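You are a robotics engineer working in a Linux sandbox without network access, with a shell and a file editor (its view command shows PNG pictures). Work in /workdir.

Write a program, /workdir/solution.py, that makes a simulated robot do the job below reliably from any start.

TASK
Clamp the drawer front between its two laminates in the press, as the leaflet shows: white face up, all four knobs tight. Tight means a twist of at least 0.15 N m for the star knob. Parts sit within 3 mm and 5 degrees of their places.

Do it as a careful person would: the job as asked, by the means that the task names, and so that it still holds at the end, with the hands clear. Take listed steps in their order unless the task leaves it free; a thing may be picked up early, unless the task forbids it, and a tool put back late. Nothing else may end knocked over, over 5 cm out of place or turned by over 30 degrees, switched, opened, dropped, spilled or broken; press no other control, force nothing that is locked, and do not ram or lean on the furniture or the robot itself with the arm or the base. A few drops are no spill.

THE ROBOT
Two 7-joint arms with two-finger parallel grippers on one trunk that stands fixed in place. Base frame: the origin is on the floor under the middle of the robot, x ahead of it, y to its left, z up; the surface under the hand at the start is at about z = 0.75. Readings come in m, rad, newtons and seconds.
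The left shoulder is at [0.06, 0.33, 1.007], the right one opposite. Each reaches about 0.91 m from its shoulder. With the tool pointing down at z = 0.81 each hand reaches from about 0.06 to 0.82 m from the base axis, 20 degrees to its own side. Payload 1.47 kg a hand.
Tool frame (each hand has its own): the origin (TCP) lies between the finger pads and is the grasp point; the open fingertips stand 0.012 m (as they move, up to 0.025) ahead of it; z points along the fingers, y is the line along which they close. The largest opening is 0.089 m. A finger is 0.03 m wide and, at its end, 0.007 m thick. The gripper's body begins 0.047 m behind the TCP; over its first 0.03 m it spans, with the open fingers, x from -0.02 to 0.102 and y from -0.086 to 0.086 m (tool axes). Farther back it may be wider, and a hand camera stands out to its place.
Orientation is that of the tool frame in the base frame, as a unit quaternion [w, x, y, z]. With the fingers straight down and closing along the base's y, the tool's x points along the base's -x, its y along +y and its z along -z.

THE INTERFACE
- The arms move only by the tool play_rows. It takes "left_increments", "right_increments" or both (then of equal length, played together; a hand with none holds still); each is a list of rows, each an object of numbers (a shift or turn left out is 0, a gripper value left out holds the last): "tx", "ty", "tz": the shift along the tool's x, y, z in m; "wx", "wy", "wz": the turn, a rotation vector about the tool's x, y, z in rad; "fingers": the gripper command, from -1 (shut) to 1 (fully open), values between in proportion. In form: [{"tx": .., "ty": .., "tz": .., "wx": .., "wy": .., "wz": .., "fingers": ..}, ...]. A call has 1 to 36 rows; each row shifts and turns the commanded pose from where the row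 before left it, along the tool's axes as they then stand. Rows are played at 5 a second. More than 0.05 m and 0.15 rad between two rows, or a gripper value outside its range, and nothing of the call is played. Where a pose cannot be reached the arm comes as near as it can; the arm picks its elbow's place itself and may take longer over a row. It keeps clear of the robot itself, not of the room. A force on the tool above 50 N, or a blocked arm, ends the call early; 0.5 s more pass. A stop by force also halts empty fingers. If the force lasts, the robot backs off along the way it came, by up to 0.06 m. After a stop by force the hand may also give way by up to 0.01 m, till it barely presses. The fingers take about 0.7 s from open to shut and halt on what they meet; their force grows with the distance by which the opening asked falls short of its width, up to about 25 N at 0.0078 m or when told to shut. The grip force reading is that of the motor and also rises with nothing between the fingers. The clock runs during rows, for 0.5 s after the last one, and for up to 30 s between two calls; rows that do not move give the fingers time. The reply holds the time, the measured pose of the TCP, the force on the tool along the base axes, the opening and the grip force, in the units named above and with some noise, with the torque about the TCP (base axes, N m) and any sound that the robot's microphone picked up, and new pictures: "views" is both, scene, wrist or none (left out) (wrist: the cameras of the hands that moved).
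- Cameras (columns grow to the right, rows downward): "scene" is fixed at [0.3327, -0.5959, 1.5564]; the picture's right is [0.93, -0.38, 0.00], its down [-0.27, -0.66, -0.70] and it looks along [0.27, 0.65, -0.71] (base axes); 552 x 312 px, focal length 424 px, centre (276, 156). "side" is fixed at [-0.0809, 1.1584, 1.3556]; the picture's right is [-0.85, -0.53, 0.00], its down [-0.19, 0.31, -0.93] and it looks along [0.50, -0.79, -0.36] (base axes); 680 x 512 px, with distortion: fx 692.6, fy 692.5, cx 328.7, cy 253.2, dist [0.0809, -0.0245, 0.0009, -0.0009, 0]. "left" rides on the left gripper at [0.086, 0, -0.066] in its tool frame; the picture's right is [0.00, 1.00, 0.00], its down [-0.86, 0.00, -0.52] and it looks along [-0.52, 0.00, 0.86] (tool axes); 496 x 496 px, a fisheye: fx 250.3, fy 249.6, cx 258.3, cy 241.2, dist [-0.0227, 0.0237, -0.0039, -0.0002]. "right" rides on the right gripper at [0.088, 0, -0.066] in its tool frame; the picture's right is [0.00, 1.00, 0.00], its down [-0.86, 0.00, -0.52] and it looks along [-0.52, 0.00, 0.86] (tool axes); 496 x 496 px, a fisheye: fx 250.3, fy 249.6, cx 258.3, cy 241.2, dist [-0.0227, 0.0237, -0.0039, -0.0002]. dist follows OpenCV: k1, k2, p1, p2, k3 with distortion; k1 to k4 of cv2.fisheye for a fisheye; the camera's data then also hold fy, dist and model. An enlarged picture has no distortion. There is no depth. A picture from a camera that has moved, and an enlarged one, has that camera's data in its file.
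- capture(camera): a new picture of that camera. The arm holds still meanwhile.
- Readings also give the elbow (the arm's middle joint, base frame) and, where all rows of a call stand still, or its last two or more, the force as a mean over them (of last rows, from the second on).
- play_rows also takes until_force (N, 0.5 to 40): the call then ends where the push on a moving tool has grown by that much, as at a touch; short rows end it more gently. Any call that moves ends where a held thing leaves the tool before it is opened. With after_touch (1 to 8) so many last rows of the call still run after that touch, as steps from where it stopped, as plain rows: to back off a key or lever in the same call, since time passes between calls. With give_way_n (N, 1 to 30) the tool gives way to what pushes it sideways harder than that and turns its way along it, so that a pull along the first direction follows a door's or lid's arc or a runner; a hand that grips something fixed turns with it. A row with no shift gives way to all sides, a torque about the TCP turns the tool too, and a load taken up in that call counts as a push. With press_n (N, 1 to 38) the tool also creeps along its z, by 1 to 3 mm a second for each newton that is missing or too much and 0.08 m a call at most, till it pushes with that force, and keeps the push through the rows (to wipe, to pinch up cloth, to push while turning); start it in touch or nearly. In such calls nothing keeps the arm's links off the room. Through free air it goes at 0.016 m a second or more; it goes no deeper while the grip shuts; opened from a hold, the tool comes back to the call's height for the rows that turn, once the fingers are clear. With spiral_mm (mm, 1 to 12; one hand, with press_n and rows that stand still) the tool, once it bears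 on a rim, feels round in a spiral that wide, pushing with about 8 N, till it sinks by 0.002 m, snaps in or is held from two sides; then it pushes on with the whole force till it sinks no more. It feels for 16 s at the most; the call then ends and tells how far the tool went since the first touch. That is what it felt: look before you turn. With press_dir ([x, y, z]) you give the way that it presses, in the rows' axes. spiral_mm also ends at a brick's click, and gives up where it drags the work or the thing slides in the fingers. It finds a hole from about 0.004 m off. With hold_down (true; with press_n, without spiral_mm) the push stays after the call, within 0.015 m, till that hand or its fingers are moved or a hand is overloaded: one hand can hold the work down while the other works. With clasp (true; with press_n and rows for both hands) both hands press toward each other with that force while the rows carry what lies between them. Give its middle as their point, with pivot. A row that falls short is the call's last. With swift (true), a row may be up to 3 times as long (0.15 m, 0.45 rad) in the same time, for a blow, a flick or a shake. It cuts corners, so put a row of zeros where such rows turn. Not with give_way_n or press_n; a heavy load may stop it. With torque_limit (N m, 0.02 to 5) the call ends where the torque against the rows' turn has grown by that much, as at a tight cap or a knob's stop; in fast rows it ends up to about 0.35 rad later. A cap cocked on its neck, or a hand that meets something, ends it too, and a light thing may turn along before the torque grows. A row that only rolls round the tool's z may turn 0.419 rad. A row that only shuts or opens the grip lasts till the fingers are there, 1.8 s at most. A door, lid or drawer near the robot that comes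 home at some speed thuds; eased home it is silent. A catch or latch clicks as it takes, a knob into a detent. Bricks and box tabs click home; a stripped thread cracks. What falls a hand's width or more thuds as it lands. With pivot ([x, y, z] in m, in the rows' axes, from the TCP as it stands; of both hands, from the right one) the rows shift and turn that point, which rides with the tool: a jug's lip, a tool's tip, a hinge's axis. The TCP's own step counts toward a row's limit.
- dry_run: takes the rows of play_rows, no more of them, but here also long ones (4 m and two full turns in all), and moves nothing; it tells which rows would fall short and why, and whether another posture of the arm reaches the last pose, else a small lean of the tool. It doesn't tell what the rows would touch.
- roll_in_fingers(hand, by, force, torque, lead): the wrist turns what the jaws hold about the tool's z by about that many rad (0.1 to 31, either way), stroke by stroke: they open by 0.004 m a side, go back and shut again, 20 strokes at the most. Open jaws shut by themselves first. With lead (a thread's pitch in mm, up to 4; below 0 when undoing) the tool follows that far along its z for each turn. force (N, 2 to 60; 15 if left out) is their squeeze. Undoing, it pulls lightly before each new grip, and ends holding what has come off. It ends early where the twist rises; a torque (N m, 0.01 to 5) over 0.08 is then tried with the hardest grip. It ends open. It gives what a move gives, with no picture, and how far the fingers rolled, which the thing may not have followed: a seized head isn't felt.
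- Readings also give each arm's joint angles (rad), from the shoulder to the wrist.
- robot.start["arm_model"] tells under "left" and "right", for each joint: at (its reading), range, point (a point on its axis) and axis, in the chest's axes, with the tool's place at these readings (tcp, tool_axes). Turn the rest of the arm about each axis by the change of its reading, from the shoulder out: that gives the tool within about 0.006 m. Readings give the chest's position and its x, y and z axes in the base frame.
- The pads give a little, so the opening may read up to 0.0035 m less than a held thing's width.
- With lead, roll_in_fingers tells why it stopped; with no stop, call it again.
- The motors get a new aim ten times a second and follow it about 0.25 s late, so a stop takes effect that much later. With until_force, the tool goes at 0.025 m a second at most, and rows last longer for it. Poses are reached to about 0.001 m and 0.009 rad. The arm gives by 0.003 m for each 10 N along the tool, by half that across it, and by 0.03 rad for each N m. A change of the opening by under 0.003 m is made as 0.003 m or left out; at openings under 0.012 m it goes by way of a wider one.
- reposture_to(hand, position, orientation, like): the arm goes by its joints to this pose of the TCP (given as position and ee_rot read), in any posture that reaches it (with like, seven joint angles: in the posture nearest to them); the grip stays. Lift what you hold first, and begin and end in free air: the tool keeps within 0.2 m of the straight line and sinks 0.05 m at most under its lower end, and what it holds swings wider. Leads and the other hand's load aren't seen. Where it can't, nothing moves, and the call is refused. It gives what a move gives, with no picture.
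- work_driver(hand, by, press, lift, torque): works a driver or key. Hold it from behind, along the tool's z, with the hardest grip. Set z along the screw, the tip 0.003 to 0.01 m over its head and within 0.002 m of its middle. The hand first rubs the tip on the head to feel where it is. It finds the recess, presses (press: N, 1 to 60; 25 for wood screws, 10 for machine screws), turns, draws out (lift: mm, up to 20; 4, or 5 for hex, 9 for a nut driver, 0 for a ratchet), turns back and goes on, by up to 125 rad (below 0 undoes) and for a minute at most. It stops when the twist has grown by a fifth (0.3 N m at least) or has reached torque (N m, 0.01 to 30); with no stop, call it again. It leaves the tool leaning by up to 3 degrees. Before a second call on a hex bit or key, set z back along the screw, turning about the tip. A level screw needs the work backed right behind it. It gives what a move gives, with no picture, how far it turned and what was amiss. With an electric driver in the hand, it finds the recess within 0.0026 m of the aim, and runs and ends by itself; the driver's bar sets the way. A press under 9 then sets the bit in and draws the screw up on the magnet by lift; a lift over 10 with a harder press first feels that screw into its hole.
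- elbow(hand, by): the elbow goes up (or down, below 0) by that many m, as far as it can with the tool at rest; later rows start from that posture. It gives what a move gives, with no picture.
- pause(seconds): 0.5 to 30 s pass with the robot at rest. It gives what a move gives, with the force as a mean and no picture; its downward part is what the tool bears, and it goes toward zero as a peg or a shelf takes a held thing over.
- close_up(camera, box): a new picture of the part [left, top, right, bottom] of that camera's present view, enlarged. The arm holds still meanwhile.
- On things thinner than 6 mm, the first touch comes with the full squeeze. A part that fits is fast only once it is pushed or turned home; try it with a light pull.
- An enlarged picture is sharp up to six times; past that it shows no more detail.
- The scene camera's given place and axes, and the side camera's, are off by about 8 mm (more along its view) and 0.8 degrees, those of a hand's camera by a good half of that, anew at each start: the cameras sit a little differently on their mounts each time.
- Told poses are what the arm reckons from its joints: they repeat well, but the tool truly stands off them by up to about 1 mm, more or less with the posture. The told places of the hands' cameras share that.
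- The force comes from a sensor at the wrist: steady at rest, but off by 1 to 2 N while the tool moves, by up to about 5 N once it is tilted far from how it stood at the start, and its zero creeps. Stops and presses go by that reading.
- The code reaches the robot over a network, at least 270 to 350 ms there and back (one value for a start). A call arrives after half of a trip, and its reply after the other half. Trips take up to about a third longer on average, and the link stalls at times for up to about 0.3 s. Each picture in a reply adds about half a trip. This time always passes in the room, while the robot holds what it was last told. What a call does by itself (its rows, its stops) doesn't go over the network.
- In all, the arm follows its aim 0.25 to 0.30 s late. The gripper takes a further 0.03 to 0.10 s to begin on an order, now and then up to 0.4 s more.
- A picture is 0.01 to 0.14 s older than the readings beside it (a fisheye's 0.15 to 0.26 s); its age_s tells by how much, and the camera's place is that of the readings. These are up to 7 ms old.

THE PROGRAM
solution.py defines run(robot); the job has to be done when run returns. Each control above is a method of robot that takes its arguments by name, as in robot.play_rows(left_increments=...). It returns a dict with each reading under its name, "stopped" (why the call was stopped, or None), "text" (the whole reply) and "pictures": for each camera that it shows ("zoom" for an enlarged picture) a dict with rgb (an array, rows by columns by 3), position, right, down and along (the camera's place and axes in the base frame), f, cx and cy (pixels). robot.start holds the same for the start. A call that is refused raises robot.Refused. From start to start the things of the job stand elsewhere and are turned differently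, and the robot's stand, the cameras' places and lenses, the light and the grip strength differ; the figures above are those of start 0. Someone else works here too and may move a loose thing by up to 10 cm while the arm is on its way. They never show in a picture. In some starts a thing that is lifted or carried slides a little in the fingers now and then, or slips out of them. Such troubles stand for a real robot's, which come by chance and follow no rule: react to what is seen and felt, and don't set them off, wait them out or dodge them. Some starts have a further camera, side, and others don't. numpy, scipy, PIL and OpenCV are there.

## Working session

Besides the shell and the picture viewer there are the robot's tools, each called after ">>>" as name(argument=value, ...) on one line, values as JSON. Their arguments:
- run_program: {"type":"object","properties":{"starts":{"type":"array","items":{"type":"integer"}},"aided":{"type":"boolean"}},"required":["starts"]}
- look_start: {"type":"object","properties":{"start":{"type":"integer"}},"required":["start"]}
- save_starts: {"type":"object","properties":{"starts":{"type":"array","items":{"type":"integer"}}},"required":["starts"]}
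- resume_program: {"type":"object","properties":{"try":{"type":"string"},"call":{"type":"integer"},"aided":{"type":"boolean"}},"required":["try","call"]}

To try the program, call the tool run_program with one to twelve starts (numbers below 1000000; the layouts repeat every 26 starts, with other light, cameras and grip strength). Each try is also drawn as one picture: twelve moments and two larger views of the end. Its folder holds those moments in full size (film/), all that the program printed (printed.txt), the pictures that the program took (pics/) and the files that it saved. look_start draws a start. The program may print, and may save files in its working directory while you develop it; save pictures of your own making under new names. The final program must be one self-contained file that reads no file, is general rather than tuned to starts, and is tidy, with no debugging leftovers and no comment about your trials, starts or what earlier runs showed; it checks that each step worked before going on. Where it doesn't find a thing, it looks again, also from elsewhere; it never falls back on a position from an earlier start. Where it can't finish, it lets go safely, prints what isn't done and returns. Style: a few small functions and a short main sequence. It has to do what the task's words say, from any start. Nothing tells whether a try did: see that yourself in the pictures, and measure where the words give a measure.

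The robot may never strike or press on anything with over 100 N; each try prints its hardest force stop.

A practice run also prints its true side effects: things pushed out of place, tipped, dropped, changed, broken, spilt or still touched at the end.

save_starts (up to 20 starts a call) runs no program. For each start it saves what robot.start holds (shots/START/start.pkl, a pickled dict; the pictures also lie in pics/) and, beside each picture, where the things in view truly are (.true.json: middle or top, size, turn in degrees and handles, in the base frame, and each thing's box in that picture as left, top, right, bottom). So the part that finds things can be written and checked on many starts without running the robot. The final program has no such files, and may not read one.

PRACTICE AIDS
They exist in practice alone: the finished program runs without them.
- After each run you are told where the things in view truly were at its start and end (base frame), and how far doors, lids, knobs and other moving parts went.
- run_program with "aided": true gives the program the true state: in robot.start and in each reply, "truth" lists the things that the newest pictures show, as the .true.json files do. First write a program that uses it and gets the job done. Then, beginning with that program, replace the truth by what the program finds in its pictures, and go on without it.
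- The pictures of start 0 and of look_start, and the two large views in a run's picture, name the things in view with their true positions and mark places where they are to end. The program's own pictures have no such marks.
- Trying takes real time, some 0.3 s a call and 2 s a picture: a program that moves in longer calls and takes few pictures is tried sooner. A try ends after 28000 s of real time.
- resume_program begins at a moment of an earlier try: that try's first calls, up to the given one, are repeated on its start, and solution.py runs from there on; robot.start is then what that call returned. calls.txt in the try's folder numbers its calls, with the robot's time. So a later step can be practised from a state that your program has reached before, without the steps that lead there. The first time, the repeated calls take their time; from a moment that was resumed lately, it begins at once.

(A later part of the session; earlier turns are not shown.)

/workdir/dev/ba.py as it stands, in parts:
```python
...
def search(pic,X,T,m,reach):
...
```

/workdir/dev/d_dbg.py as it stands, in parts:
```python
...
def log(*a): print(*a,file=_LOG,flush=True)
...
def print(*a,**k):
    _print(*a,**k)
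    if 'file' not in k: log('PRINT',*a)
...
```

>>> run_program(starts=[84,86,95,99,88,96,90,93], aided=true)

```text
start 84: the program ran to its end; ended at 2831 s after 1001 calls; force stops 0; side effects: none; picture: runs/027_start84/film.png
truly, at the start (base frame, m): brown backing laminate middle [0.605, 0.275, 0.779], turned 0.0 degrees; plywood drawer front middle [0.605, 0.361, 0.785], turned 0.0 degrees; white face laminate middle [0.605, 0.447, 0.779], turned 0.0 degrees; red pressing block middle [0.605, -0.045, 0.787], turned 0.0 degrees; clamping bar middle [0.605, -0.117, 0.777], turned 0.0 degrees; clamping bar middle [0.605, -0.171, 0.777], turned 0.0 degrees; steel spacer middle [0.54, -0.27, 0.755], turned -36.0 degrees; steel spacer middle [0.739, -0.273, 0.76], turned -9.0 degrees; steel spacer middle [0.68, -0.23, 0.773], turned 111.0 degrees; steel spacer middle [0.788, -0.225, 0.773], turned -13.0 degrees; star knob middle [0.725, 0.22, 0.779], turned -90.0 degrees; star knob middle [0.725, 0.15, 0.779], turned -90.0 degrees; star knob middle [0.725, 0.08, 0.779], turned -90.0 degrees; star knob middle [0.714, 0.023, 0.779], turned 2.0 degrees; laminate chip middle [0.39, -0.165, 0.751], turned -30.0 degrees; laminate press middle [0.595, 0.115, 0.823], turned -90.0 degrees
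truly, at the end (base frame, m): brown backing laminate middle [0.595, 0.114, 0.8], turned -90.0 degrees; plywood drawer front middle [0.595, 0.115, 0.808], turned -90.0 degrees; white face laminate middle [0.595, 0.115, 0.816], turned -90.0 degrees; red pressing block middle [0.594, 0.115, 0.826], turned -90.0 degrees; clamping bar middle [0.595, 0.069, 0.844], turned 0.0 degrees; clamping bar middle [0.595, 0.16, 0.844], turned 0.0 degrees; steel spacer middle [0.643, 0.159, 0.858], turned 143.0 degrees; steel spacer middle [0.642, 0.069, 0.858], turned 36.0 degrees; steel spacer middle [0.547, 0.07, 0.858], turned 158.0 degrees; steel spacer middle [0.547, 0.16, 0.858], turned 22.0 degrees; star knob middle [0.643, 0.07, 0.874], turned -80.0 degrees; star knob middle [0.643, 0.16, 0.874], turned -133.0 degrees; star knob middle [0.547, 0.16, 0.874], turned -105.0 degrees; star knob middle [0.547, 0.07, 0.874], turned -56.0 degrees; used sanding disc middle [0.535, 0.605, 0.851], turned -90.0 degrees; grinder pad middle [0.535, 0.605, 0.844], turned to 0.0 degrees (shut 0.0, open 360.0)
truly, parts that move: grinder pad turns from 0 (shut) to 360 (open) degrees: 0 at the start, 0 to 0 on the way, 0 at the end
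Trying again: the spacer isn't where it was seen.
Trying again: the spacer isn't in the hand as it was taken.
Trying again: the spacer isn't in the hand as it was taken.
Trying again: the spacer isn't in the hand as it was taken.
The press is loaded and all four knobs are tight.
real 4033

start 86: the program ran to its end; ended at 1977 s after 827 calls; force stops 0; side effects: none; picture: runs/027_start86/film.png
truly, at the start (base frame, m): brown backing laminate middle [0.605, 0.275, 0.779], turned 0.0 degrees; plywood drawer front middle [0.605, 0.361, 0.785], turned 0.0 degrees; white face laminate middle [0.605, 0.447, 0.779], turned 0.0 degrees; red pressing block middle [0.605, -0.045, 0.787], turned 0.0 degrees; clamping bar middle [0.605, -0.117, 0.777], turned 0.0 degrees; clamping bar middle [0.605, -0.171, 0.777], turned 0.0 degrees; steel spacer middle [0.572, -0.276, 0.76], turned 178.0 degrees; steel spacer middle [0.715, -0.217, 0.773], turned 28.0 degrees; steel spacer middle [0.715, -0.156, 0.773], turned 123.0 degrees; steel spacer middle [0.654, -0.274, 0.76], turned -11.0 degrees; star knob middle [0.725, 0.22, 0.779], turned -90.0 degrees; star knob middle [0.725, 0.15, 0.779], turned -90.0 degrees; star knob middle [0.725, 0.08, 0.779], turned -90.0 degrees; star knob middle [0.725, 0.01, 0.779], turned -90.0 degrees; laminate chip middle [0.39, -0.165, 0.751], turned -30.0 degrees; laminate press middle [0.595, 0.115, 0.823], turned -90.0 degrees
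truly, at the end (base frame, m): brown backing laminate middle [0.595, 0.116, 0.8], turned -90.0 degrees; plywood drawer front middle [0.595, 0.115, 0.808], turned -90.0 degrees; white face laminate middle [0.595, 0.115, 0.816], turned -90.0 degrees; red pressing block middle [0.595, 0.115, 0.826], turned -90.0 degrees; clamping bar middle [0.595, 0.069, 0.844], turned 0.0 degrees; clamping bar middle [0.595, 0.159, 0.844], turned 0.0 degrees; steel spacer middle [0.642, 0.07, 0.858], turned -2.0 degrees; steel spacer middle [0.547, 0.07, 0.858], turned 68.0 degrees; steel spacer middle [0.547, 0.16, 0.858], turned 157.0 degrees; steel spacer middle [0.644, 0.16, 0.858], turned -173.0 degrees; star knob middle [0.643, 0.07, 0.874], turned -78.0 degrees; star knob middle [0.643, 0.16, 0.874], turned -4.0 degrees; star knob middle [0.547, 0.07, 0.874], turned 117.0 degrees; star knob middle [0.547, 0.16, 0.874], turned -146.0 degrees; used sanding disc middle [0.535, 0.605, 0.851], turned -90.0 degrees; grinder pad middle [0.535, 0.605, 0.844], turned to 0.0 degrees (shut 0.0, open 360.0)
truly, parts that move: grinder pad turns from 0 (shut) to 360 (open) degrees: 0 at the start, 0 to 0 on the way, 0 at the end
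Trying again: the spacer isn't in the hand as it was taken.
Trying again: the right arm fell short.
Trying again: the right arm fell short.
Trying again: the fingers didn't get the spacer.
The press is loaded and all four knobs are tight.
real 2740

start 95: the program ran to its end; ended at 2597 s after 683 calls; force stops 0; side effects: none; picture: runs/027_start95/film.png
truly, at the start (base frame, m): brown backing laminate middle [0.605, 0.175, 0.779], turned 0.0 degrees; plywood drawer front middle [0.605, 0.261, 0.785], turned 0.0 degrees; white face laminate middle [0.605, 0.347, 0.779], turned 0.0 degrees; red pressing block middle [0.605, -0.145, 0.787], turned 0.0 degrees; clamping bar middle [0.674, -0.208, 0.777], turned 6.0 degrees; clamping bar middle [0.605, -0.271, 0.777], turned 0.0 degrees; steel spacer middle [0.46, -0.278, 0.76], turned -73.0 degrees; steel spacer middle [0.623, -0.342, 0.773], turned -177.0 degrees; steel spacer middle [0.712, -0.254, 0.773], turned 80.0 degrees; steel spacer middle [0.768, -0.23, 0.773], turned 132.0 degrees; star knob middle [0.725, 0.12, 0.779], turned -90.0 degrees; star knob middle [0.725, 0.05, 0.779], turned -90.0 degrees; star knob middle [0.725, -0.02, 0.779], turned -90.0 degrees; star knob middle [0.725, -0.09, 0.779], turned -90.0 degrees; laminate chip middle [0.39, -0.265, 0.751], turned -30.0 degrees; laminate press middle [0.595, 0.015, 0.823], turned -90.0 degrees
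truly, at the end (base frame, m): brown backing laminate middle [0.595, 0.015, 0.801], turned -90.0 degrees; plywood drawer front middle [0.596, 0.014, 0.809], turned -90.0 degrees; white face laminate middle [0.596, 0.015, 0.817], turned -90.0 degrees; red pressing block middle [0.596, 0.016, 0.827], turned 90.0 degrees; clamping bar middle [0.596, -0.031, 0.845], turned 0.0 degrees; clamping bar middle [0.596, 0.06, 0.845], turned 0.0 degrees; steel spacer middle [0.46, -0.278, 0.76], turned -73.0 degrees; steel spacer middle [0.644, 0.06, 0.859], turned -147.0 degrees; steel spacer middle [0.548, 0.061, 0.859], turned 120.0 degrees; steel spacer middle [0.548, -0.03, 0.859], turned -175.0 degrees; star knob middle [0.725, 0.12, 0.779], turned -90.0 degrees; star knob middle [0.725, 0.05, 0.779], turned -90.0 degrees; star knob middle [0.725, -0.02, 0.779], turned -90.0 degrees; star knob middle [0.725, -0.09, 0.779], turned -90.0 degrees; used sanding disc middle [0.535, 0.505, 0.851], turned -90.0 degrees; grinder pad middle [0.535, 0.505, 0.844], turned to 0.0 degrees (shut 0.0, open 360.0)
truly, parts that move: grinder pad turns from 0 (shut) to 360 (open) degrees: 0 at the start, 0 to 0 on the way, 0 at the end
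Trying again: the spacer isn't in the hand as it was taken.
Stopped: no spacer can be taken. Still to do: fit a spacer, fit a knob, fit a knob, fit a knob, fit a knob, tighten the knobs.
real 3298

start 99: the program ran to its end; ended at 1846 s after 862 calls; force stops 0; side effects: none; picture: runs/027_start99/film.png
truly, at the start (base frame, m): brown backing laminate middle [0.605, 0.325, 0.779], turned 0.0 degrees; plywood drawer front middle [0.605, 0.411, 0.785], turned 0.0 degrees; white face laminate middle [0.605, 0.497, 0.779], turned 0.0 degrees; red pressing block middle [0.605, 0.005, 0.787], turned 0.0 degrees; clamping bar middle [0.605, -0.067, 0.777], turned 0.0 degrees; clamping bar middle [0.738, -0.094, 0.777], turned -84.0 degrees; steel spacer middle [0.458, -0.196, 0.755], turned -71.0 degrees; steel spacer middle [0.599, -0.145, 0.773], turned 167.0 degrees; steel spacer middle [0.656, -0.221, 0.76], turned -9.0 degrees; steel spacer middle [0.673, -0.203, 0.773], turned -109.0 degrees; star knob middle [0.725, 0.27, 0.779], turned -90.0 degrees; star knob middle [0.725, 0.2, 0.779], turned -90.0 degrees; star knob middle [0.725, 0.13, 0.779], turned -90.0 degrees; star knob middle [0.705, 0.073, 0.779], turned 7.0 degrees; laminate chip middle [0.39, -0.115, 0.751], turned -30.0 degrees; laminate press middle [0.595, 0.165, 0.823], turned -90.0 degrees
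truly, at the end (base frame, m): brown backing laminate middle [0.595, 0.165, 0.8], turned -90.0 degrees; plywood drawer front middle [0.595, 0.165, 0.808], turned -90.0 degrees; white face laminate middle [0.595, 0.165, 0.816], turned -90.0 degrees; red pressing block middle [0.595, 0.165, 0.826], turned -91.0 degrees; clamping bar middle [0.595, 0.12, 0.844], turned -1.0 degrees; clamping bar middle [0.595, 0.209, 0.844], turned 180.0 degrees; steel spacer middle [0.547, 0.12, 0.858], turned -23.0 degrees; steel spacer middle [0.643, 0.209, 0.857], turned -172.0 degrees; steel spacer middle [0.642, 0.12, 0.858], turned -128.0 degrees; steel spacer middle [0.547, 0.21, 0.858], turned -76.0 degrees; star knob middle [0.643, 0.119, 0.874], turned 97.0 degrees; star knob middle [0.643, 0.209, 0.873], turned 27.0 degrees; star knob middle [0.547, 0.12, 0.874], turned 146.0 degrees; star knob middle [0.547, 0.21, 0.874], turned 29.0 degrees; used sanding disc middle [0.535, 0.655, 0.851], turned -90.0 degrees; grinder pad middle [0.535, 0.655, 0.844], turned to 0.0 degrees (shut 0.0, open 360.0)
truly, parts that move: grinder pad turns from 0 (shut) to 360 (open) degrees: 0 at the start, 0 to 0 on the way, 0 at the end
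Trying again: the bar needs another grasp.
Trying again: the bar isn't where it was seen.
Trying again: the spacer isn't where it was seen.
Trying again: the left arm was stopped: stopped in row 10 (left hand): the held thing left the tool; the commanded pose is now the measured one.
Trying again: the spacer isn't in the hand as it was taken.
Trying again: the spacer isn't in the hand as it was taken.
Trying again: the spacer isn't in the hand as it was taken.
Trying again: the spacer isn't in the hand as it was taken.
Trying again: the spacer doesn't go down to its seat.
The press is loaded and all four knobs are tight.
real 2386

start 88: the program ran to its end; ended at 1259 s after 586 calls; force stops 0; side effects: none; picture: runs/027_start88/film.png
truly, at the start (base frame, m): brown backing laminate middle [0.605, 0.375, 0.779], turned 0.0 degrees; plywood drawer front middle [0.605, 0.461, 0.785], turned 0.0 degrees; white face laminate middle [0.605, 0.547, 0.779], turned 0.0 degrees; red pressing block middle [0.605, 0.055, 0.787], turned 0.0 degrees; clamping bar middle [0.605, -0.017, 0.777], turned 0.0 degrees; clamping bar middle [0.605, -0.071, 0.777], turned 0.0 degrees; steel spacer middle [0.464, -0.116, 0.755], turned 63.0 degrees; steel spacer middle [0.626, -0.152, 0.773], turned 167.0 degrees; steel spacer middle [0.733, -0.057, 0.773], turned 128.0 degrees; steel spacer middle [0.568, -0.154, 0.773], turned -65.0 degrees; star knob middle [0.725, 0.32, 0.779], turned -90.0 degrees; star knob middle [0.725, 0.25, 0.779], turned -90.0 degrees; star knob middle [0.725, 0.18, 0.779], turned -90.0 degrees; star knob middle [0.725, 0.11, 0.779], turned -90.0 degrees; laminate chip middle [0.39, -0.065, 0.751], turned -30.0 degrees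; laminate press middle [0.595, 0.215, 0.823], turned -90.0 degrees
truly, at the end (base frame, m): brown backing laminate middle [0.595, 0.215, 0.8], turned -90.0 degrees; plywood drawer front middle [0.595, 0.215, 0.808], turned -91.0 degrees; white face laminate middle [0.594, 0.214, 0.816], turned -90.0 degrees; red pressing block middle [0.595, 0.215, 0.826], turned -90.0 degrees; clamping bar middle [0.595, 0.169, 0.844], turned 0.0 degrees; clamping bar middle [0.595, 0.259, 0.844], turned -1.0 degrees; steel spacer middle [0.547, 0.259, 0.858], turned 52.0 degrees; steel spacer middle [0.643, 0.259, 0.858], turned -160.0 degrees; steel spacer middle [0.547, 0.17, 0.858], turned 158.0 degrees; steel spacer middle [0.642, 0.169, 0.858], turned -38.0 degrees; star knob middle [0.643, 0.169, 0.874], turned 105.0 degrees; star knob middle [0.643, 0.259, 0.874], turned -16.0 degrees; star knob middle [0.547, 0.17, 0.874], turned -93.0 degrees; star knob middle [0.547, 0.26, 0.874], turned 143.0 degrees; used sanding disc middle [0.535, 0.705, 0.851], turned -90.0 degrees; grinder pad middle [0.535, 0.705, 0.844], turned to 0.0 degrees (shut 0.0, open 360.0)
truly, parts that move: grinder pad turns from 0 (shut) to 360 (open) degrees: 0 at the start, 0 to 0 on the way, 0 at the end
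Trying again: the spacer isn't where it was seen.
The press is loaded and all four knobs are tight.
real 1695

start 96: the program ran to its end; ended at 1320 s after 641 calls; force stops 0; side effects: none; picture: runs/027_start96/film.png
truly, at the start (base frame, m): brown backing laminate middle [0.605, 0.325, 0.779], turned 0.0 degrees; plywood drawer front middle [0.605, 0.411, 0.785], turned 0.0 degrees; white face laminate middle [0.605, 0.497, 0.779], turned 0.0 degrees; red pressing block middle [0.605, 0.005, 0.787], turned 0.0 degrees; clamping bar middle [0.605, -0.067, 0.777], turned 0.0 degrees; clamping bar middle [0.753, -0.124, 0.777], turned -116.0 degrees; steel spacer middle [0.478, -0.228, 0.755], turned -123.0 degrees; steel spacer middle [0.603, -0.106, 0.773], turned 102.0 degrees; steel spacer middle [0.589, -0.147, 0.773], turned -95.0 degrees; steel spacer middle [0.674, -0.11, 0.773], turned -124.0 degrees; star knob middle [0.725, 0.27, 0.779], turned -90.0 degrees; star knob middle [0.725, 0.2, 0.779], turned -90.0 degrees; star knob middle [0.725, 0.13, 0.779], turned -90.0 degrees; star knob middle [0.725, 0.06, 0.779], turned -90.0 degrees; laminate chip middle [0.39, -0.115, 0.751], turned -30.0 degrees; laminate press middle [0.595, 0.165, 0.823], turned -90.0 degrees
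truly, at the end (base frame, m): brown backing laminate middle [0.595, 0.165, 0.8], turned -90.0 degrees; plywood drawer front middle [0.595, 0.164, 0.808], turned -90.0 degrees; white face laminate middle [0.595, 0.164, 0.816], turned -90.0 degrees; red pressing block middle [0.595, 0.165, 0.826], turned -90.0 degrees; clamping bar middle [0.595, 0.119, 0.844], turned 0.0 degrees; clamping bar middle [0.595, 0.209, 0.844], turned -180.0 degrees; steel spacer middle [0.547, 0.119, 0.857], turned -159.0 degrees; steel spacer middle [0.547, 0.21, 0.857], turned 113.0 degrees; steel spacer middle [0.642, 0.12, 0.858], turned -83.0 degrees; steel spacer middle [0.644, 0.21, 0.858], turned -112.0 degrees; star knob middle [0.643, 0.119, 0.874], turned 86.0 degrees; star knob middle [0.643, 0.209, 0.874], turned -166.0 degrees; star knob middle [0.547, 0.21, 0.873], turned 115.0 degrees; star knob middle [0.547, 0.12, 0.873], turned 86.0 degrees; used sanding disc middle [0.535, 0.655, 0.851], turned -90.0 degrees; grinder pad middle [0.535, 0.655, 0.844], turned to 0.0 degrees (shut 0.0, open 360.0)
truly, parts that move: grinder pad turns from 0 (shut) to 360 (open) degrees: 0 at the start, 0 to 0 on the way, 0 at the end
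Trying again: the spacer isn't where it was seen.
Trying again: the spacer isn't in the hand as it was taken.
The press is loaded and all four knobs are tight.
real 1728

start 90: the program ran to its end; ended at 1541 s after 692 calls; force stops 0; side effects: none; picture: runs/027_start90/film.png
truly, at the start (base frame, m): brown backing laminate middle [0.605, 0.375, 0.779], turned 0.0 degrees; plywood drawer front middle [0.605, 0.461, 0.785], turned 0.0 degrees; white face laminate middle [0.605, 0.547, 0.779], turned 0.0 degrees; red pressing block middle [0.605, 0.055, 0.787], turned 0.0 degrees; clamping bar middle [0.605, -0.017, 0.777], turned 0.0 degrees; clamping bar middle [0.661, -0.088, 0.777], turned 6.0 degrees; steel spacer middle [0.516, -0.08, 0.773], turned 95.0 degrees; steel spacer middle [0.752, -0.068, 0.773], turned -151.0 degrees; steel spacer middle [0.621, -0.19, 0.755], turned -36.0 degrees; steel spacer middle [0.797, -0.078, 0.773], turned -44.0 degrees; star knob middle [0.725, 0.32, 0.779], turned -90.0 degrees; star knob middle [0.725, 0.25, 0.779], turned -90.0 degrees; star knob middle [0.725, 0.18, 0.779], turned -90.0 degrees; star knob middle [0.725, 0.11, 0.779], turned -90.0 degrees; laminate chip middle [0.39, -0.065, 0.751], turned -30.0 degrees; laminate press middle [0.595, 0.215, 0.823], turned -90.0 degrees
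truly, at the end (base frame, m): brown backing laminate middle [0.595, 0.214, 0.8], turned -90.0 degrees; plywood drawer front middle [0.595, 0.215, 0.808], turned -90.0 degrees; white face laminate middle [0.595, 0.214, 0.816], turned -90.0 degrees; red pressing block middle [0.595, 0.214, 0.826], turned -90.0 degrees; clamping bar middle [0.595, 0.169, 0.844], turned 0.0 degrees; clamping bar middle [0.596, 0.259, 0.844], turned -1.0 degrees; steel spacer middle [0.642, 0.169, 0.858], turned 142.0 degrees; steel spacer middle [0.547, 0.17, 0.858], turned -113.0 degrees; steel spacer middle [0.643, 0.259, 0.858], turned 21.0 degrees; steel spacer middle [0.547, 0.26, 0.858], turned -25.0 degrees; star knob middle [0.643, 0.169, 0.874], turned 129.0 degrees; star knob middle [0.643, 0.259, 0.874], turned 9.0 degrees; star knob middle [0.547, 0.17, 0.874], turned -100.0 degrees; star knob middle [0.547, 0.26, 0.874], turned -145.0 degrees; used sanding disc middle [0.535, 0.705, 0.851], turned -90.0 degrees; grinder pad middle [0.535, 0.705, 0.844], turned to 0.0 degrees (shut 0.0, open 360.0)
truly, parts that move: grinder pad turns from 0 (shut) to 360 (open) degrees: 0 at the start, 0 to 0 on the way, 0 at the end
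Trying again: the spacer isn't in the hand as it was taken.
Trying again: the left arm was stopped: stopped in row 5 (left hand): the held thing left the tool; the commanded pose is now the measured one.
Trying again: the left arm was stopped: stopped in row 4 (left hand): the held thing left the tool; the commanded pose is now the measured one.
The press is loaded and all four knobs are tight.
real 2137

start 93: the program ran to its end; ended at 1319 s after 607 calls; force stops 0; side effects: none; picture: runs/027_start93/film.png
truly, at the start (base frame, m): brown backing laminate middle [0.605, 0.275, 0.779], turned 0.0 degrees; plywood drawer front middle [0.605, 0.361, 0.785], turned 0.0 degrees; white face laminate middle [0.605, 0.447, 0.779], turned 0.0 degrees; red pressing block middle [0.605, -0.045, 0.787], turned 0.0 degrees; clamping bar middle [0.605, -0.117, 0.777], turned 0.0 degrees; clamping bar middle [0.605, -0.171, 0.777], turned 0.0 degrees; steel spacer middle [0.447, -0.19, 0.755], turned 21.0 degrees; steel spacer middle [0.58, -0.23, 0.773], turned -90.0 degrees; steel spacer middle [0.747, -0.213, 0.773], turned 77.0 degrees; steel spacer middle [0.711, -0.171, 0.773], turned -31.0 degrees; star knob middle [0.725, 0.22, 0.779], turned -90.0 degrees; star knob middle [0.725, 0.15, 0.779], turned -90.0 degrees; star knob middle [0.725, 0.08, 0.779], turned -90.0 degrees; star knob middle [0.725, 0.01, 0.779], turned -90.0 degrees; laminate chip middle [0.39, -0.165, 0.751], turned -30.0 degrees; laminate press middle [0.595, 0.115, 0.823], turned -90.0 degrees
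truly, at the end (base frame, m): brown backing laminate middle [0.595, 0.114, 0.8], turned -90.0 degrees; plywood drawer front middle [0.595, 0.115, 0.808], turned -90.0 degrees; white face laminate middle [0.595, 0.115, 0.816], turned -90.0 degrees; red pressing block middle [0.595, 0.114, 0.826], turned -90.0 degrees; clamping bar middle [0.596, 0.069, 0.844], turned 0.0 degrees; clamping bar middle [0.594, 0.16, 0.844], turned -1.0 degrees; steel spacer middle [0.642, 0.07, 0.858], turned -9.0 degrees; steel spacer middle [0.643, 0.159, 0.858], turned -53.0 degrees; steel spacer middle [0.548, 0.16, 0.858], turned 113.0 degrees; steel spacer middle [0.548, 0.07, 0.857], turned -5.0 degrees; star knob middle [0.643, 0.069, 0.874], turned -158.0 degrees; star knob middle [0.643, 0.159, 0.874], turned 24.0 degrees; star knob middle [0.547, 0.07, 0.873], turned 84.0 degrees; star knob middle [0.547, 0.16, 0.874], turned 155.0 degrees; used sanding disc middle [0.535, 0.605, 0.851], turned -90.0 degrees; grinder pad middle [0.535, 0.605, 0.844], turned to 0.0 degrees (shut 0.0, open 360.0)
truly, parts that move: grinder pad turns from 0 (shut) to 360 (open) degrees: 0 at the start, 0 to 0 on the way, 0 at the end
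Trying again: the fingers didn't get the spacer.
The press is loaded and all four knobs are tight.
real 1719
```

```bash
cd /workdir; sh -c 'for s in 96 90 88 93; do echo "== $s"; grep -n -B5 -A1 "Trying again: the \(spacer\|fingers\)" runs/027_start$s/log.txt | grep -v "settle\|unfold" | cut -c1-190; done'; grep -h "in_hand.*spacer" runs/027_*/log.txt | awk '{print $4}' | sort | tr '\n' ' '
```

```text
== 96
124-   lower seat_by_feel left 0.9 xy [-0.7 -0.4] [-0.2, 1.0, -0.6] 0.0216 
125-   fit confirm v64 spacer 0.88 [-0.1 -0.4 -0.1 -0.  -0.  -0.2] (0.6433 0.2088 0.8539 y14.8 p-0.0 r-0.0) TRUE d[-1, 0, 0] yaw -113.0 tilt 0
126-FITTED 9 spacer t495
127-PLAN t495 spacer [ 0.048 -0.045  0.086] left (0.5904 -0.1481 0.7680 y0.3 p0.0 r0.0) tool (0.5925 -0.1501 0.7970 y-44.7 p-11.5 r180.0) direct True True [-0.008  0.     0.023]
128-   det look_again v65 spacer []
129:PRINT Trying again: the spacer isn't where it was seen.
--
149-   lower seat_by_feel left 22.5 xy [0.3 0.2] [-0.1, -0.1, -1.0] 0.0204 stopped in row 5 (left hand): the force on the tool changed 
150-   lower seat_by_feel left 22.3 xy [ 0.4 -0.3] [-0.2, -0.1, -1.3] 0.0204 stopped in row 4 (left hand): the force on the tool changed 
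151-   lower seat_by_feel left 21.9 xy [ 0.4 -0.3] [-0.5, 0.1, -1.2] 0.0204 stopped in row 3 (left hand): the force on the tool changed 
152-   lower seat_by_feel left 22.1 xy [ 0.6 -0.3] [-0.1, -0.2, -1.3] 0.0204 stopped in row 4 (left hand): the force on the tool changed 
153:PRINT Trying again: the spacer isn't in the hand as it was taken.
== 90
131-   lower seat_by_feel left 19.8 xy [ 0.9 -0.1] [0.3, 0.4, 0.3] 0.0204 stopped in row 6 (left hand): the force on the tool changed 
132-   lower seat_by_feel left 17.0 xy [-1.1  0.3] [0.3, 0.4, -0.2] 0.0204 stopped in row 5 (left hand): the force on the tool changed 
133-   lower seat_by_feel left 17.0 xy [-1.   0.3] [0.0, 0.5, 0.0] 0.0204 stopped in row 2 (left hand): the force on the tool changed 
134-   lower seat_by_feel left 17.0 xy [-1.   0.2] [-0.1, 0.5, 0.1] 0.0204 stopped in row 3 (left hand): the force on the tool changed 
135:PRINT Trying again: the spacer isn't in the hand as it was taken.
== 88
104-   fit confirm v56 spacer 0.85 [ 0.9 -0.3 -0.1  0.   0.  -0. ] (0.5480 0.2593 0.8539 y-15.0 p0.0 r0.0) TRUE d[0, -1, 0] yaw 53.0 tilt 0
105-FITTED 7 spacer t434
106-PLAN t434 spacer [-0.048 -0.045  0.086] right (0.5660 -0.1653 0.7500 y-0.2 p0.0 r0.0) tool (0.5660 -0.1763 0.7760 y90.0 p0.0 r180.0) direct True True [ 0.011 -0.     0.021]
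108-   det look_again v57 spacer []
109:PRINT Trying again: the spacer isn't where it was seen.
110-PLAN t451 spacer [-0.048 -0.045  0.086] right (0.7331 -0.0569 0.7680 y-0.1 p0.0 r0.0) tool (0.7358 -0.0562 0.7970 y14.9 p-11.5 r180.0) direct True True [-0.008  0.     0.023]
== 93
111-PLAN t463 spacer [0.048 0.045 0.086] left (0.5787 -0.2294 0.7680 y-0.7 p0.0 r0.0) tool (0.5780 -0.2287 0.7983 y-45.7 p-21.8 r180.0) direct True True [-0.009  0.     0.024]
113-   det look_again v61 spacer ['0.81(0.5791 -0.2313 0.7680 y-0.5TRUE d[-1, -1, 0] yaw -90.0 tilt 0']
115-   lower pick left 0.4 xy [0.2 0.3] [-0.4, -0.3, -0.2] 0.0353 
116:PRINT Trying again: the fingers didn't get the spacer.
117-   search hunt t499 v62 spacer [ 0.579 -0.23   0.799] ['0.71(0.6553 -0.1693 0.7680 y-0.2 p0.0 r0.0)TRUE d[-1, 1, 0] yaw -81.0 tilt 0', '0.60(0.4458 -0.1893 0.7500 y0.1 p0.0 r0.0)TRUE d[-
0.52 0.54 0.74 0.75 0.75 0.76 0.77 0.77 0.78 0.78 0.79 0.79 0.80 0.80 0.80 0.80 0.80 0.80 0.81 0.81 0.83 0.84 0.84 0.84 0.84 0.84 0.84 0.85 0.86 0.86 0.87 0.87 0.87 0.87 0.87 0.87 0.88 0.89 0.89 0.89 0.90 0.90 0.92 0.92 0.93 0.94 0.94 
```

```bash
cd /workdir && sed -n 140,153p runs/027_start96/log.txt | cut -c1-200; echo; sed -n 122,135p runs/027_start90/log.txt | cut -c1-200; echo; grep KNOWN.spacer runs/027_start88/log.txt; grep -c SPIRAL runs/027*/log.txt; grep -h "lower seat" runs/027*/log.txt | awk '{print $4}' | sort -n | tr '\n' ' '
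```

```text
   fit sight_press v72 stud 0.64 [-0.4 -0.4 -0.   0.  -0.  -0. ] (0.6428 0.1189 0.7680 y-0.1 p-0.0 r0.0) 
   settle [ 0.3 -0.1  0.2  0.1  0.   0.1] swing 0.08 spare 0.072 [0.225, 0.579, 0.164, 1.41, -0.098, 1.164, 0.138]
   lower seat_by_feel left 23.0 xy [ 1.1 -0.4] [0.1, 0.3, -0.4] 0.0204 stopped in row 5 (left hand): the force on the tool changed 
   lower seat_by_feel left 22.6 xy [ 0.2 -0.1] [-0.2, 0.1, -0.3] 0.0204 stopped in row 4 (left hand): the force on the tool changed 
   lower seat_by_feel left 22.6 xy [ 0.4 -0.1] [0.0, 0.1, -0.5] 0.0204 stopped in row 3 (left hand): the force on the tool changed 
   lower seat_by_feel left 22.5 xy [ 0.5 -0.1] [-0.2, 0.3, -0.8] 0.0204 stopped in row 4 (left hand): the force on the tool changed 
   in_hand v73 spacer 0.54 [ 0.8 -0.2  0.7  0.4  0.4  0. ] TRUE d[-2, 0, -2] yaw -83.0 tilt 10
   fit sight_press v74 stud 0.65 [-0.4  0.   0.  -0.  -0.  -0. ] (0.6428 0.1193 0.7680 y-0.1 p-0.0 r-0.0) 
   settle [-0.2 -0.4  0.1 -0.2  0.2 -0.1] swing 0.08 spare 0.075 [0.222, 0.562, 0.162, 1.442, -0.091, 1.138, 0.138]
   lower seat_by_feel left 22.5 xy [0.3 0.2] [-0.1, -0.1, -1.0] 0.0204 stopped in row 5 (left hand): the force on the tool changed 
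   lower seat_by_feel left 22.3 xy [ 0.4 -0.3] [-0.2, -0.1, -1.3] 0.0204 stopped in row 4 (left hand): the force on the tool changed 
   lower seat_by_feel left 21.9 xy [ 0.4 -0.3] [-0.5, 0.1, -1.2] 0.0204 stopped in row 3 (left hand): the force on the tool changed 
   lower seat_by_feel left 22.1 xy [ 0.6 -0.3] [-0.1, -0.2, -1.3] 0.0204 stopped in row 4 (left hand): the force on the tool changed 
PRINT Trying again: the spacer isn't in the hand as it was taken.

   fit confirm v64 spacer 0.88 [-1.  -0.  -0.1 -0.  -0.   0. ] (0.6430 0.2579 0.8539 y74.9 p-0.0 r-0.0) TRUE d[0, -1, 0] yaw 22.0 tilt 180
FITTED 9 spacer t498
PLAN t498 spacer [ 0.048 -0.045  0.086] left (0.5160 -0.0814 0.7680 y-0.7 p0.0 r0.0) tool (0.5160 -0.0814 0.7945 y-45.7 p0.0 r180.0) direct True True [0.    0.    0.022]
   det look_again v65 spacer ['0.77(0.5154 -0.0812 0.7680 y0.3 TRUE d[-1, -1, 0] yaw 95.0 tilt 0']
   settle [ 0.1 -0.7  0.2  0.   0.  -0.1] swing -0.05 spare 0.098 [0.529, 0.642, 0.258, 1.566, -0.188, 0.956, 0.068]
   lower pick left 0.0 xy [-0.8 -0.6] [-0.1, 0.3, 0.2] 0.0355 
   in_hand v66 spacer 0.90 [-2.4  1.7 -2.5 -0.3 -0.3  0. ] TRUE d[-3, -1, -2] yaw 127.0 tilt 0
   fit sight_press v67 stud 0.62 [-0.2 -0.1  0.   0.  -0.  -0. ] (0.6430 0.1688 0.7680 y-0.1 p-0.0 r0.0) 
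   settle [-0.2 -0.3  0.6  0.1 -0.2  0.2] swing 0.01 spare 0.085 [0.199, 0.524, 0.091, 1.491, -0.049, 1.14, 0.03]
   lower seat_by_feel left 19.8 xy [ 0.9 -0.1] [0.3, 0.4, 0.3] 0.0204 stopped in row 6 (left hand): the force on the tool changed 
   lower seat_by_feel left 17.0 xy [-1.1  0.3] [0.3, 0.4, -0.2] 0.0204 stopped in row 5 (left hand): the force on the tool changed 
   lower seat_by_feel left 17.0 xy [-1.   0.3] [0.0, 0.5, 0.0] 0.0204 stopped in row 2 (left hand): the force on the tool changed 
   lower seat_by_feel left 17.0 xy [-1.   0.2] [-0.1, 0.5, 0.1] 0.0204 stopped in row 3 (left hand): the force on the tool changed 
PRINT Trying again: the spacer isn't in the hand as it was taken.

KNOWN spacer (0.6254 -0.1519 0.7680 y-0.4 p0.0 r0.0) 0.96
KNOWN spacer (0.5666 -0.1539 0.7680 y0.1 p0.0 r0.0) 0.92
KNOWN spacer (0.7331 -0.0569 0.7680 y-0.1 p0.0 r0.0) 0.88
KNOWN spacer (0.6278 -0.1632 0.7500 y0.0 p0.0 r0.0) 0.77
KNOWN spacer (0.5660 -0.1653 0.7500 y-0.2 p0.0 r0.0) 0.56
KNOWN spacer (0.4639 -0.1159 0.7500 y-0.1 p0.0 r0.0) 0.55
runs/027_start84/log.txt:2
runs/027_start86/log.txt:4
runs/027_start88/log.txt:1
runs/027_start90/log.txt:1
runs/027_start93/log.txt:1
runs/027_start95/log.txt:1
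runs/027_start96/log.txt:2
runs/027_start99/log.txt:1
-0.6 0.1 0.3 0.3 0.3 0.3 0.4 0.5 0.6 0.6 0.7 0.7 0.8 0.9 0.9 0.9 1.0 1.0 1.1 1.1 1.2 1.2 1.2 1.2 1.3 1.3 1.4 1.4 1.4 1.5 1.6 1.6 1.6 1.6 1.7 1.8 1.8 1.8 1.8 1.9 1.9 1.9 1.9 2.0 2.0 2.0 2.0 2.0 2.0 2.2 2.2 2.2 2.3 2.3 2.3 2.3 2.3 2.3 2.4 2.4 2.5 2.5 2.5 2.5 2.6 2.6 2.6 2.7 2.7 2.7 2.8 2.9 2.9 2.9 3.0 3.0 3.0 3.1 4.0 4.1 4.4 4.5 4.5 4.5 4.8 5.0 5.1 5.1 5.1 5.6 5.7 5.8 5.8 5.9 6.6 7.6 7.7 7.8 8.6 8.8 8.9 9.0 9.4 9.6 9.8 14.3 14.3 14.5 15.4 15.5 15.8 15.9 16.0 16.0 16.2 16.2 16.3 16.4 16.8 16.8 16.9 17.0 17.0 17.0 17.2 17.8 18.0 18.0 19.5 19.8 19.8 19.9 21.2 21.3 21.3 21.3 21.6 21.6 21.7 21.9 22.1 22.1 22.1 22.2 22.3 22.4 22.5 22.5 22.6 22.6 22.6 22.6 22.7 22.7 22.7 22.8 22.8 22.8 22.8 22.8 22.8 22.8 23.0 23.0 23.0 23.1 23.2 23.2 23.2 23.2 23.3 23.3 23.3 23.3 23.4 23.4 23.4 23.4 23.4 23.5 23.5 23.5 23.6 23.7 23.7 23.7 23.7 23.8 23.8 24.0 24.1 24.1 24.2 24.4 24.4 25.0 25.1 25.2 25.6 
```

```bash
cd /workdir && cat > dev/ins.py <<'E'
import sys,re,glob
part=sys.argv[1]
for f in sorted(sum([glob.glob('runs/%s*/log.txt'%p) for p in sys.argv[2:]],[])):
    cur=None
    for l in open(f):
        w=l.split()
        if not w: continue
        if w[0]=='PLAN':
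            if cur: print(cur)
            cur=None
            if part in l.split('[')[0]:
                m=re.search(r'(left|right) .*tool .* p(\S+) r',l); cur='%s %s lean%.0f %s'%(f.split('_start')[1][:-8],m[1][0],float(m[2]),'' if 'direct True' in l else 'indirect')
        elif cur:
            if w[0]=='in_hand': cur+=' IH%s%s%s'%(re.search(r' (0\.\d\d) ',l)[1],re.sub(r'\s+',' ',re.search(r'\[.*?\]',l)[0]),re.search(r'tilt \d+',l)[0][4:] if 'tilt' in l else '')
            elif w[0]=='lower' and w[1]=='seat_by_feel': cur+=' '+w[3]
            elif w[0]=='SPIRAL': cur+=' SP'
            elif w[0]=='PRINT': cur+=' !'+l[20:50].strip()
            elif w[0]=='FITTED': cur+=' OK'; print(cur); cur=None
E
python3 dev/ins.py spacer 027
```

```text
84 r lean-12  IH0.80[-0.3 -0.6 -0.7 -0.1 -0. 0. ] 1 1.2 OK
84 r lean0  !the spacer isn't where it was
84 r lean0  IH0.74[-0.4 2.4 -2.4 0.3 -0. -0. ] 0 23.7 21.2 19.8 19.9 !the spacer isn't in the hand a
84 r lean0  IH0.75[-3.2 -1.3 -2.3 -0.1 0.3 -0. ] 1 23.2 14.5 14.3 14.3 !the spacer isn't in the hand a
84 r lean0  IH0.78[-1.7 -0.6 -2.6 -0.2 0.4 0. ] 0 22.2 22.1 22.1 0.3 OK
84 l lean0  IH0.85[ 1.9 1. -2.7 -0.2 0.4 -0. ] 0 23.7 19.5 18.0 18.0 !the spacer isn't in the hand a
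84 l lean0  IH0.84[ 1. 0.2 -0.5 -0.2 0.7 -0. ] 0 0.6 OK
84 r lean0 indirect
84 l lean0  IH0.84[-2.5 1.7 -2.4 -0.3 -0.4 0. ] 179 23.4 23.3 SP OK
86 r lean0  IH0.80[-0.4 -0.4 -0.3 0.2 -0.7 0. ] 0 24.4 24.1 SP OK
86 r lean0  IH0.84[-2.2 -0.6 -0.1 -0.1 0.2 0. ] 0 25.0 24.1 SP OK
86 r lean0 indirect
86 l lean0  IH0.89[-2. 2. -2.1 -0.1 -0.1 0. ] 179 23.4 21.6 21.3 21.3 !the spacer isn't in the hand a
86 l lean0  IH0.90[-1.9 1.7 -2.2 -0.1 -0.2 0. ] 180 23.8 23.5 SP OK
86 r lean0 indirect !the right arm fell short.
86 r lean17 indirect !the right arm fell short.
86 r lean0 indirect
86 l lean0  !the fingers didn't get the spa
86 l lean0  IH0.93[-2.3 2.3 -2.3 -0.3 -0.3 -0. ] 1 23.5 23.4 SP OK
88 l lean0  IH0.89[-2. -0.8 -1.9 -0.1 0.7 0. ] 0 23.4 23.2 SP OK
88 r lean0  !the spacer isn't where it was
88 r lean-12  IH0.79[-1. -0. -0.4 -0.1 -0.1 -0. ] 1 23.5 0.5 OK
88 l lean-22  IH0.84[-1.4 0.4 -0.1 -0.1 0.3 -0. ] 2 24.2 0.9 OK
88 l lean-12  IH0.87[-1.4 0.2 -2.4 -0. -0.2 -0. ] 1 -0.6 OK
90 r lean-22  IH0.75[-0.2 -0.6 -0. -0.1 0.5 0. ] 1 0.9 OK
90 r lean-22  IH0.81[ 0. -0.2 -0.4 -0.1 0.1 -0. ] 1 1.2 OK
90 l lean-22  IH0.86[-0.7 1.5 -2.4 -0.1 0.1 -0. ] 179 0.1 OK
90 l lean0  IH0.90[-2.4 1.7 -2.5 -0.3 -0.3 0. ] 0 19.8 17.0 17.0 17.0 !the spacer isn't in the hand a
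90 l lean0  IH0.87[-3.1 1.3 -2.3 -0.1 -0.2 -0. ] 1 23.2 23.3 SP OK
93 r lean-12  IH0.79[-0.4 -0.3 -0.4 0.1 -0.4 0. ] 1 0.3 OK
93 r lean0  IH0.77[-0.2 -0.4 -0.5 0.3 -0.6 -0. ] 0 1.2 OK
93 l lean-22  !the fingers didn't get the spa
93 r lean-22  IH0.87[-0.2 -0.3 -0.2 -0.2 0.2 0. ] 1 1.5 OK
93 l lean0  IH0.92[-3.1 -0.1 -2.2 -0. -0.3 -0. ] 180 23.7 23.7 SP OK
95 r lean-12  IH0.83[-1.2 0.8 -0.2 -0.4 -0.5 -0. ] 0 22.8 22.4 16.4 16.3 !the spacer isn't in the hand a
95 r lean0  IH0.76[-1.2 0.1 -0.5 -0.1 -0.5 -0. ] 0 24.4 1.8 OK
95 r lean0  IH0.89[-1.6 0.7 -0.4 -0.2 -0.4 0. ] 0 25.2 25.1 SP OK
95 r lean-12  IH0.80[-2.3 0.5 -0.4 -0.1 -0.6 -0. ] 1 23.8 1.3 OK
96 r lean-12  IH0.78[-1.4 -1.1 -3. -0.1 -0.3 0. ] 2 0.3 OK
96 r lean0  IH0.80[-0.1 -1.3 -0.4 -0.2 -0. 0. ] 0 0.3 OK
96 l lean-22  IH0.84[-0.7 -0.4 -2.8 -0. -0. 0. ] 1 0.9 OK
96 l lean-12  !the spacer isn't where it was
96 l lean0  IH0.87[-2.3 1.3 -2.5 -0.2 -0.4 -0. ] 0 23.0 22.6 22.6 22.5 IH0.54[ 0.8 -0.2 0.7 0.4 0.4 0. ] 10 22.5 22.3 21.9 22.1 !the spacer isn't in the hand a
96 l lean0  IH0.86[-2.7 1.6 -2.5 -0.1 -0.3 0. ] 0 24.0 23.6 SP OK
99 r lean-12  IH0.80[-0.5 -0.8 -0.5 0.1 -0.4 -0. ] 0 0.4 OK
99 r lean0  !the spacer isn't where it was
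99 r lean0  IH0.77[ 1.4 -0.1 -0.9 -0. -0.7 -0. ] 0 1.1 OK
99 l lean-12  !the left arm was stopped: stop
99 l lean0  IH0.87[-2.4 0.9 -2.7 -0.2 -0.4 -0. ] 0 23.1 16.2 16.2 15.8 !the spacer isn't in the hand a
99 l lean0  IH0.87[-2.6 1.2 -2.4 -0.2 -0.2 -0. ] 0 22.7 17.8 15.5 15.4 !the spacer isn't in the hand a
99 l lean0  IH0.88[-3.2 1.3 -2.7 -0.1 -0.5 -0. ] 1 22.8 21.7 21.6 21.3 !the spacer isn't in the hand a
99 l lean0  IH0.84[-0.6 -0.4 -0.6 -0.2 -0. 0. ] 1 0.6 OK
99 r lean0 indirect
99 l lean0  IH0.94[-2.3 1.2 -2.6 -0.2 -0.4 0. ] 180 23.3 16.0 16.0 15.9 IH0.52[-1.1 2.3 0.7 0.3 0.2 0. ] 133 17.2 16.9 16.8 16.8 !the spacer isn't in the hand a
99 l lean0  IH0.94[-2.5 1.8 -2.5 -0.3 -0.4 0. ] 179 23.3 22.8 22.7 22.6 IH0.81[0.1 0.3 0.5 0.6 0.5 0. ] 175 23.0 22.8 22.8 22.6 IH0.80[ 0.2 -0.4 0.6 0.8 0.8 -0. ] 173 23.0 22.8 22.8 22.7 !the spacer doesn't go down to
99 l lean0  IH0.92[-2.5 2.1 -2.6 -0.3 -0.4 -0. ] 179 23.4 23.2 SP OK
```

```bash
cd /workdir && python3 dev/ins.py knob 027 | cut -c1-110; python3 dev/ins.py bar 027 | cut -c1-110; (python3 dev/ins.py lamin 027;python3 dev/ins.py block 027; python3 dev/ins.py front 027) | awk '{print $(NF-1)}' | tr '\n' ' '; grep -h in_hand runs/02[57]*/log.txt | grep -v "spacer\|knob\|bar" | sed 's/.*0\.[0-9][0-9] \[//; s/\].*//' | awk '{ if ($3<-1.2) print }'
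```

```text
84 l lean-22  IH0.82[-0.4 -0.3 -0. -0.4 0.2 -0.4] 0 2.2 OK
84 l lean-12  IH0.84[ 0.3 -0.2 -0. -0.1 -0.4 -0.1] 0 9.6 8.8 SP OK
84 l lean0  IH0.75[-0.4 -0.2 -0.3 -0.3 0.1 0.3] 0 2.9 OK
84 l lean0  IH0.76[-0.2 0.3 -0.1 -0.3 0.2 0.2] 0 2.2 OK
86 l lean-12  IH0.82[ 0.4 -0.4 -0.5 -0.4 -0.2 0. ] 0 2.9 OK
86 l lean-12  IH0.90[ 0.6 0.1 -0.1 -0.2 -0.4 0.1] 0 2.7 OK
86 l lean0  IH0.78[-0.3 0. -0.5 0.5 0.2 0. ] 0 2.7 OK
86 l lean0  IH0.78[ 0.2 0.2 -0.2 -0.3 0.3 0.2] 0 2.3 OK
88 l lean-12  IH0.80[-0.4 -0.4 0.5 -0.1 -0.1 0.2] 0 8.6 2.0 OK
88 l lean0  IH0.85[-0. 0.5 0.1 0. 0.2 0. ] 0 2.7 OK
88 l lean0  IH0.80[-0.9 0.6 0.1 0.3 0. -0. ] 0 2.3 OK
88 l lean0  IH0.83[ 0.8 -0.6 -0.2 0.3 -0.5 -0.1] 0 3.0 OK
90 l lean-12  IH0.81[-0.7 -0.1 -0.3 -0.3 -0.3 0.5] 1 3.0 OK
90 l lean0  !the left arm was stopped: stop
90 l lean0  !the left arm was stopped: stop
90 l lean0  IH0.87[-0. 0.8 -0.3 -0. 0.6 -0.2] 0 2.9 OK
90 l lean0  IH0.77[ 0.9 -1.4 0.3 0. 0.2 -0.2] 1 2.3 OK
90 l lean0  IH0.86[ 0.3 -0.3 -0.1 0.4 -0.6 0.4] 1 9.0 3.1 OK
93 l lean-12  IH0.83[ 0.3 -0.3 0.2 -0.4 -0.1 -0.1] 1 9.4 2.6 OK
93 l lean-12  IH0.90[-0.3 0.7 -1.8 -0.1 -0.1 -0.1] 0 7.7 1.2 OK
93 l lean0  IH0.79[-0.1 -0.8 -0.2 0.4 0.2 -0.1] 0 2.5 OK
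93 l lean0  IH0.83[ 0. 0.1 -0. -0.2 0.3 0.4] 0 2.6 OK
96 l lean-12  IH0.87[-2.1 0.3 -1.8 0.1 0. 0. ] 0 7.8 7.6 SP OK
96 l lean-12  IH0.83[-0.8 0. -0.3 -0.5 -0.2 -0.2] 0 2.0 OK
96 l lean0  IH0.83[ 0.6 -0.4 -0.2 0.3 -0.6 -0. ] 0 2.8 OK
96 l lean0  IH0.85[ 0.2 -0.5 0.4 -0. -0.4 0.3] 1 8.9 2.5 OK
99 l lean0  IH0.77[ 0.5 0.5 0.3 0.1 0.5 -4.2] 0 2.4 OK
99 l lean-12  IH0.88[ 0.2 -0.9 -0.2 -0.2 -0.5 0.5] 1 9.8 1.7 OK
99 l lean0  IH0.84[ 0.7 -0.1 -0.2 0.5 -0.7 0.4] 0 2.6 OK
99 l lean0  IH0.80[ 0.2 -0.8 -0.2 -0. -0.8 -4.6] 0 3.0 OK
84 r lean-12  IH0.87[ 0.3 -0.8 -1.6 0.1 0.4 0.1] 1 0.7 OK
84 r lean0  IH0.85[-0.3 -0.4 0.2 -0. 0.2 0.1] 1 2.3 OK
86 r lean-22  IH0.85[ 0.5 -0.2 0.4 0. -0. 0.3] 1 1.9 OK
86 r lean0  IH0.87[-0.7 -0.2 -1.3 -0. 0.5 0.2] 1 1.0 OK
88 l lean0  IH0.85[-0.2 -0.7 0.2 0.2 0.1 0.1] 0 2.3 OK
88 l lean0  IH0.85[-0.8 -0.8 -1. 0.1 0.9 -0.1] 0 1.4 OK
90 l lean-22  IH0.87[ 0.1 -0.4 0.5 0. 0. -0. ] 0 0.8 OK
90 l lean0  IH0.86[-0. -0.3 0.7 0.1 0.4 0.3] 1 1.6 OK
93 r lean-12  IH0.85[ 0.6 -0.4 0.5 -0.1 0.3 -0.1] 1 2.3 OK
93 r lean0  IH0.84[ 0.7 -0.3 0.5 0.1 0.4 0.1] 0 2.5 OK
95 r lean0  IH0.83[ 0.2 0.7 0.2 0. -0. 0.2] 1 2.0 OK
95 r lean0  IH0.85[-0.4 0.1 0.2 -0.2 0. 0.1] 1 1.9 OK
96 r lean-32  IH0.91[ 0.5 -0.6 0.1 0. 0.1 0.2] 0 1.9 OK
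96 l lean0  IH0.89[ 0.7 -0.5 0.6 0. -0.2 0.3] 1 1.8 OK
99 r lean-34  !the bar needs another grasp.
99 r lean-34  IH0.83[ 1. -0.1 -0. 0. -0.3 0.4] 0 1.9 OK
99 l lean0  !the bar isn't where it was see
99 r lean-12  IH0.87[-0. -0.3 -1.3 0. 0.7 0.2] 0 1.1 OK
5.1 5.1 5.6 5.0 5.9 4.5 4.5 4.0 5.8 5.8 4.1 5.1 6.6 4.4 4.8 4.5 1.6 1.4 1.0 0.7 1.8 2.0 1.6 1.6 2.5 2.0 1.3 1.4 2.2 2.4 2.0 1.8  1.2 -0.2 -1.8 -0.5 -0.   1.4
-0.6 -0.  -1.5  0.3  0.2 -0.2
-1.7 -0.6 -1.4  0.  -0.1  0.3
 0.3 -0.4 -1.3 -0.2 -0.1  0.1
-1.3  0.1 -7.1 -0.2  0.3 -0.2
 0.5  0.2 -6.3  0.2 -2.6 -0.1
-0.5 -0.4 -1.5 -0.2  0.4  0.1
-0.  -0.9 -1.3  0.3  0.4 -0.3
```

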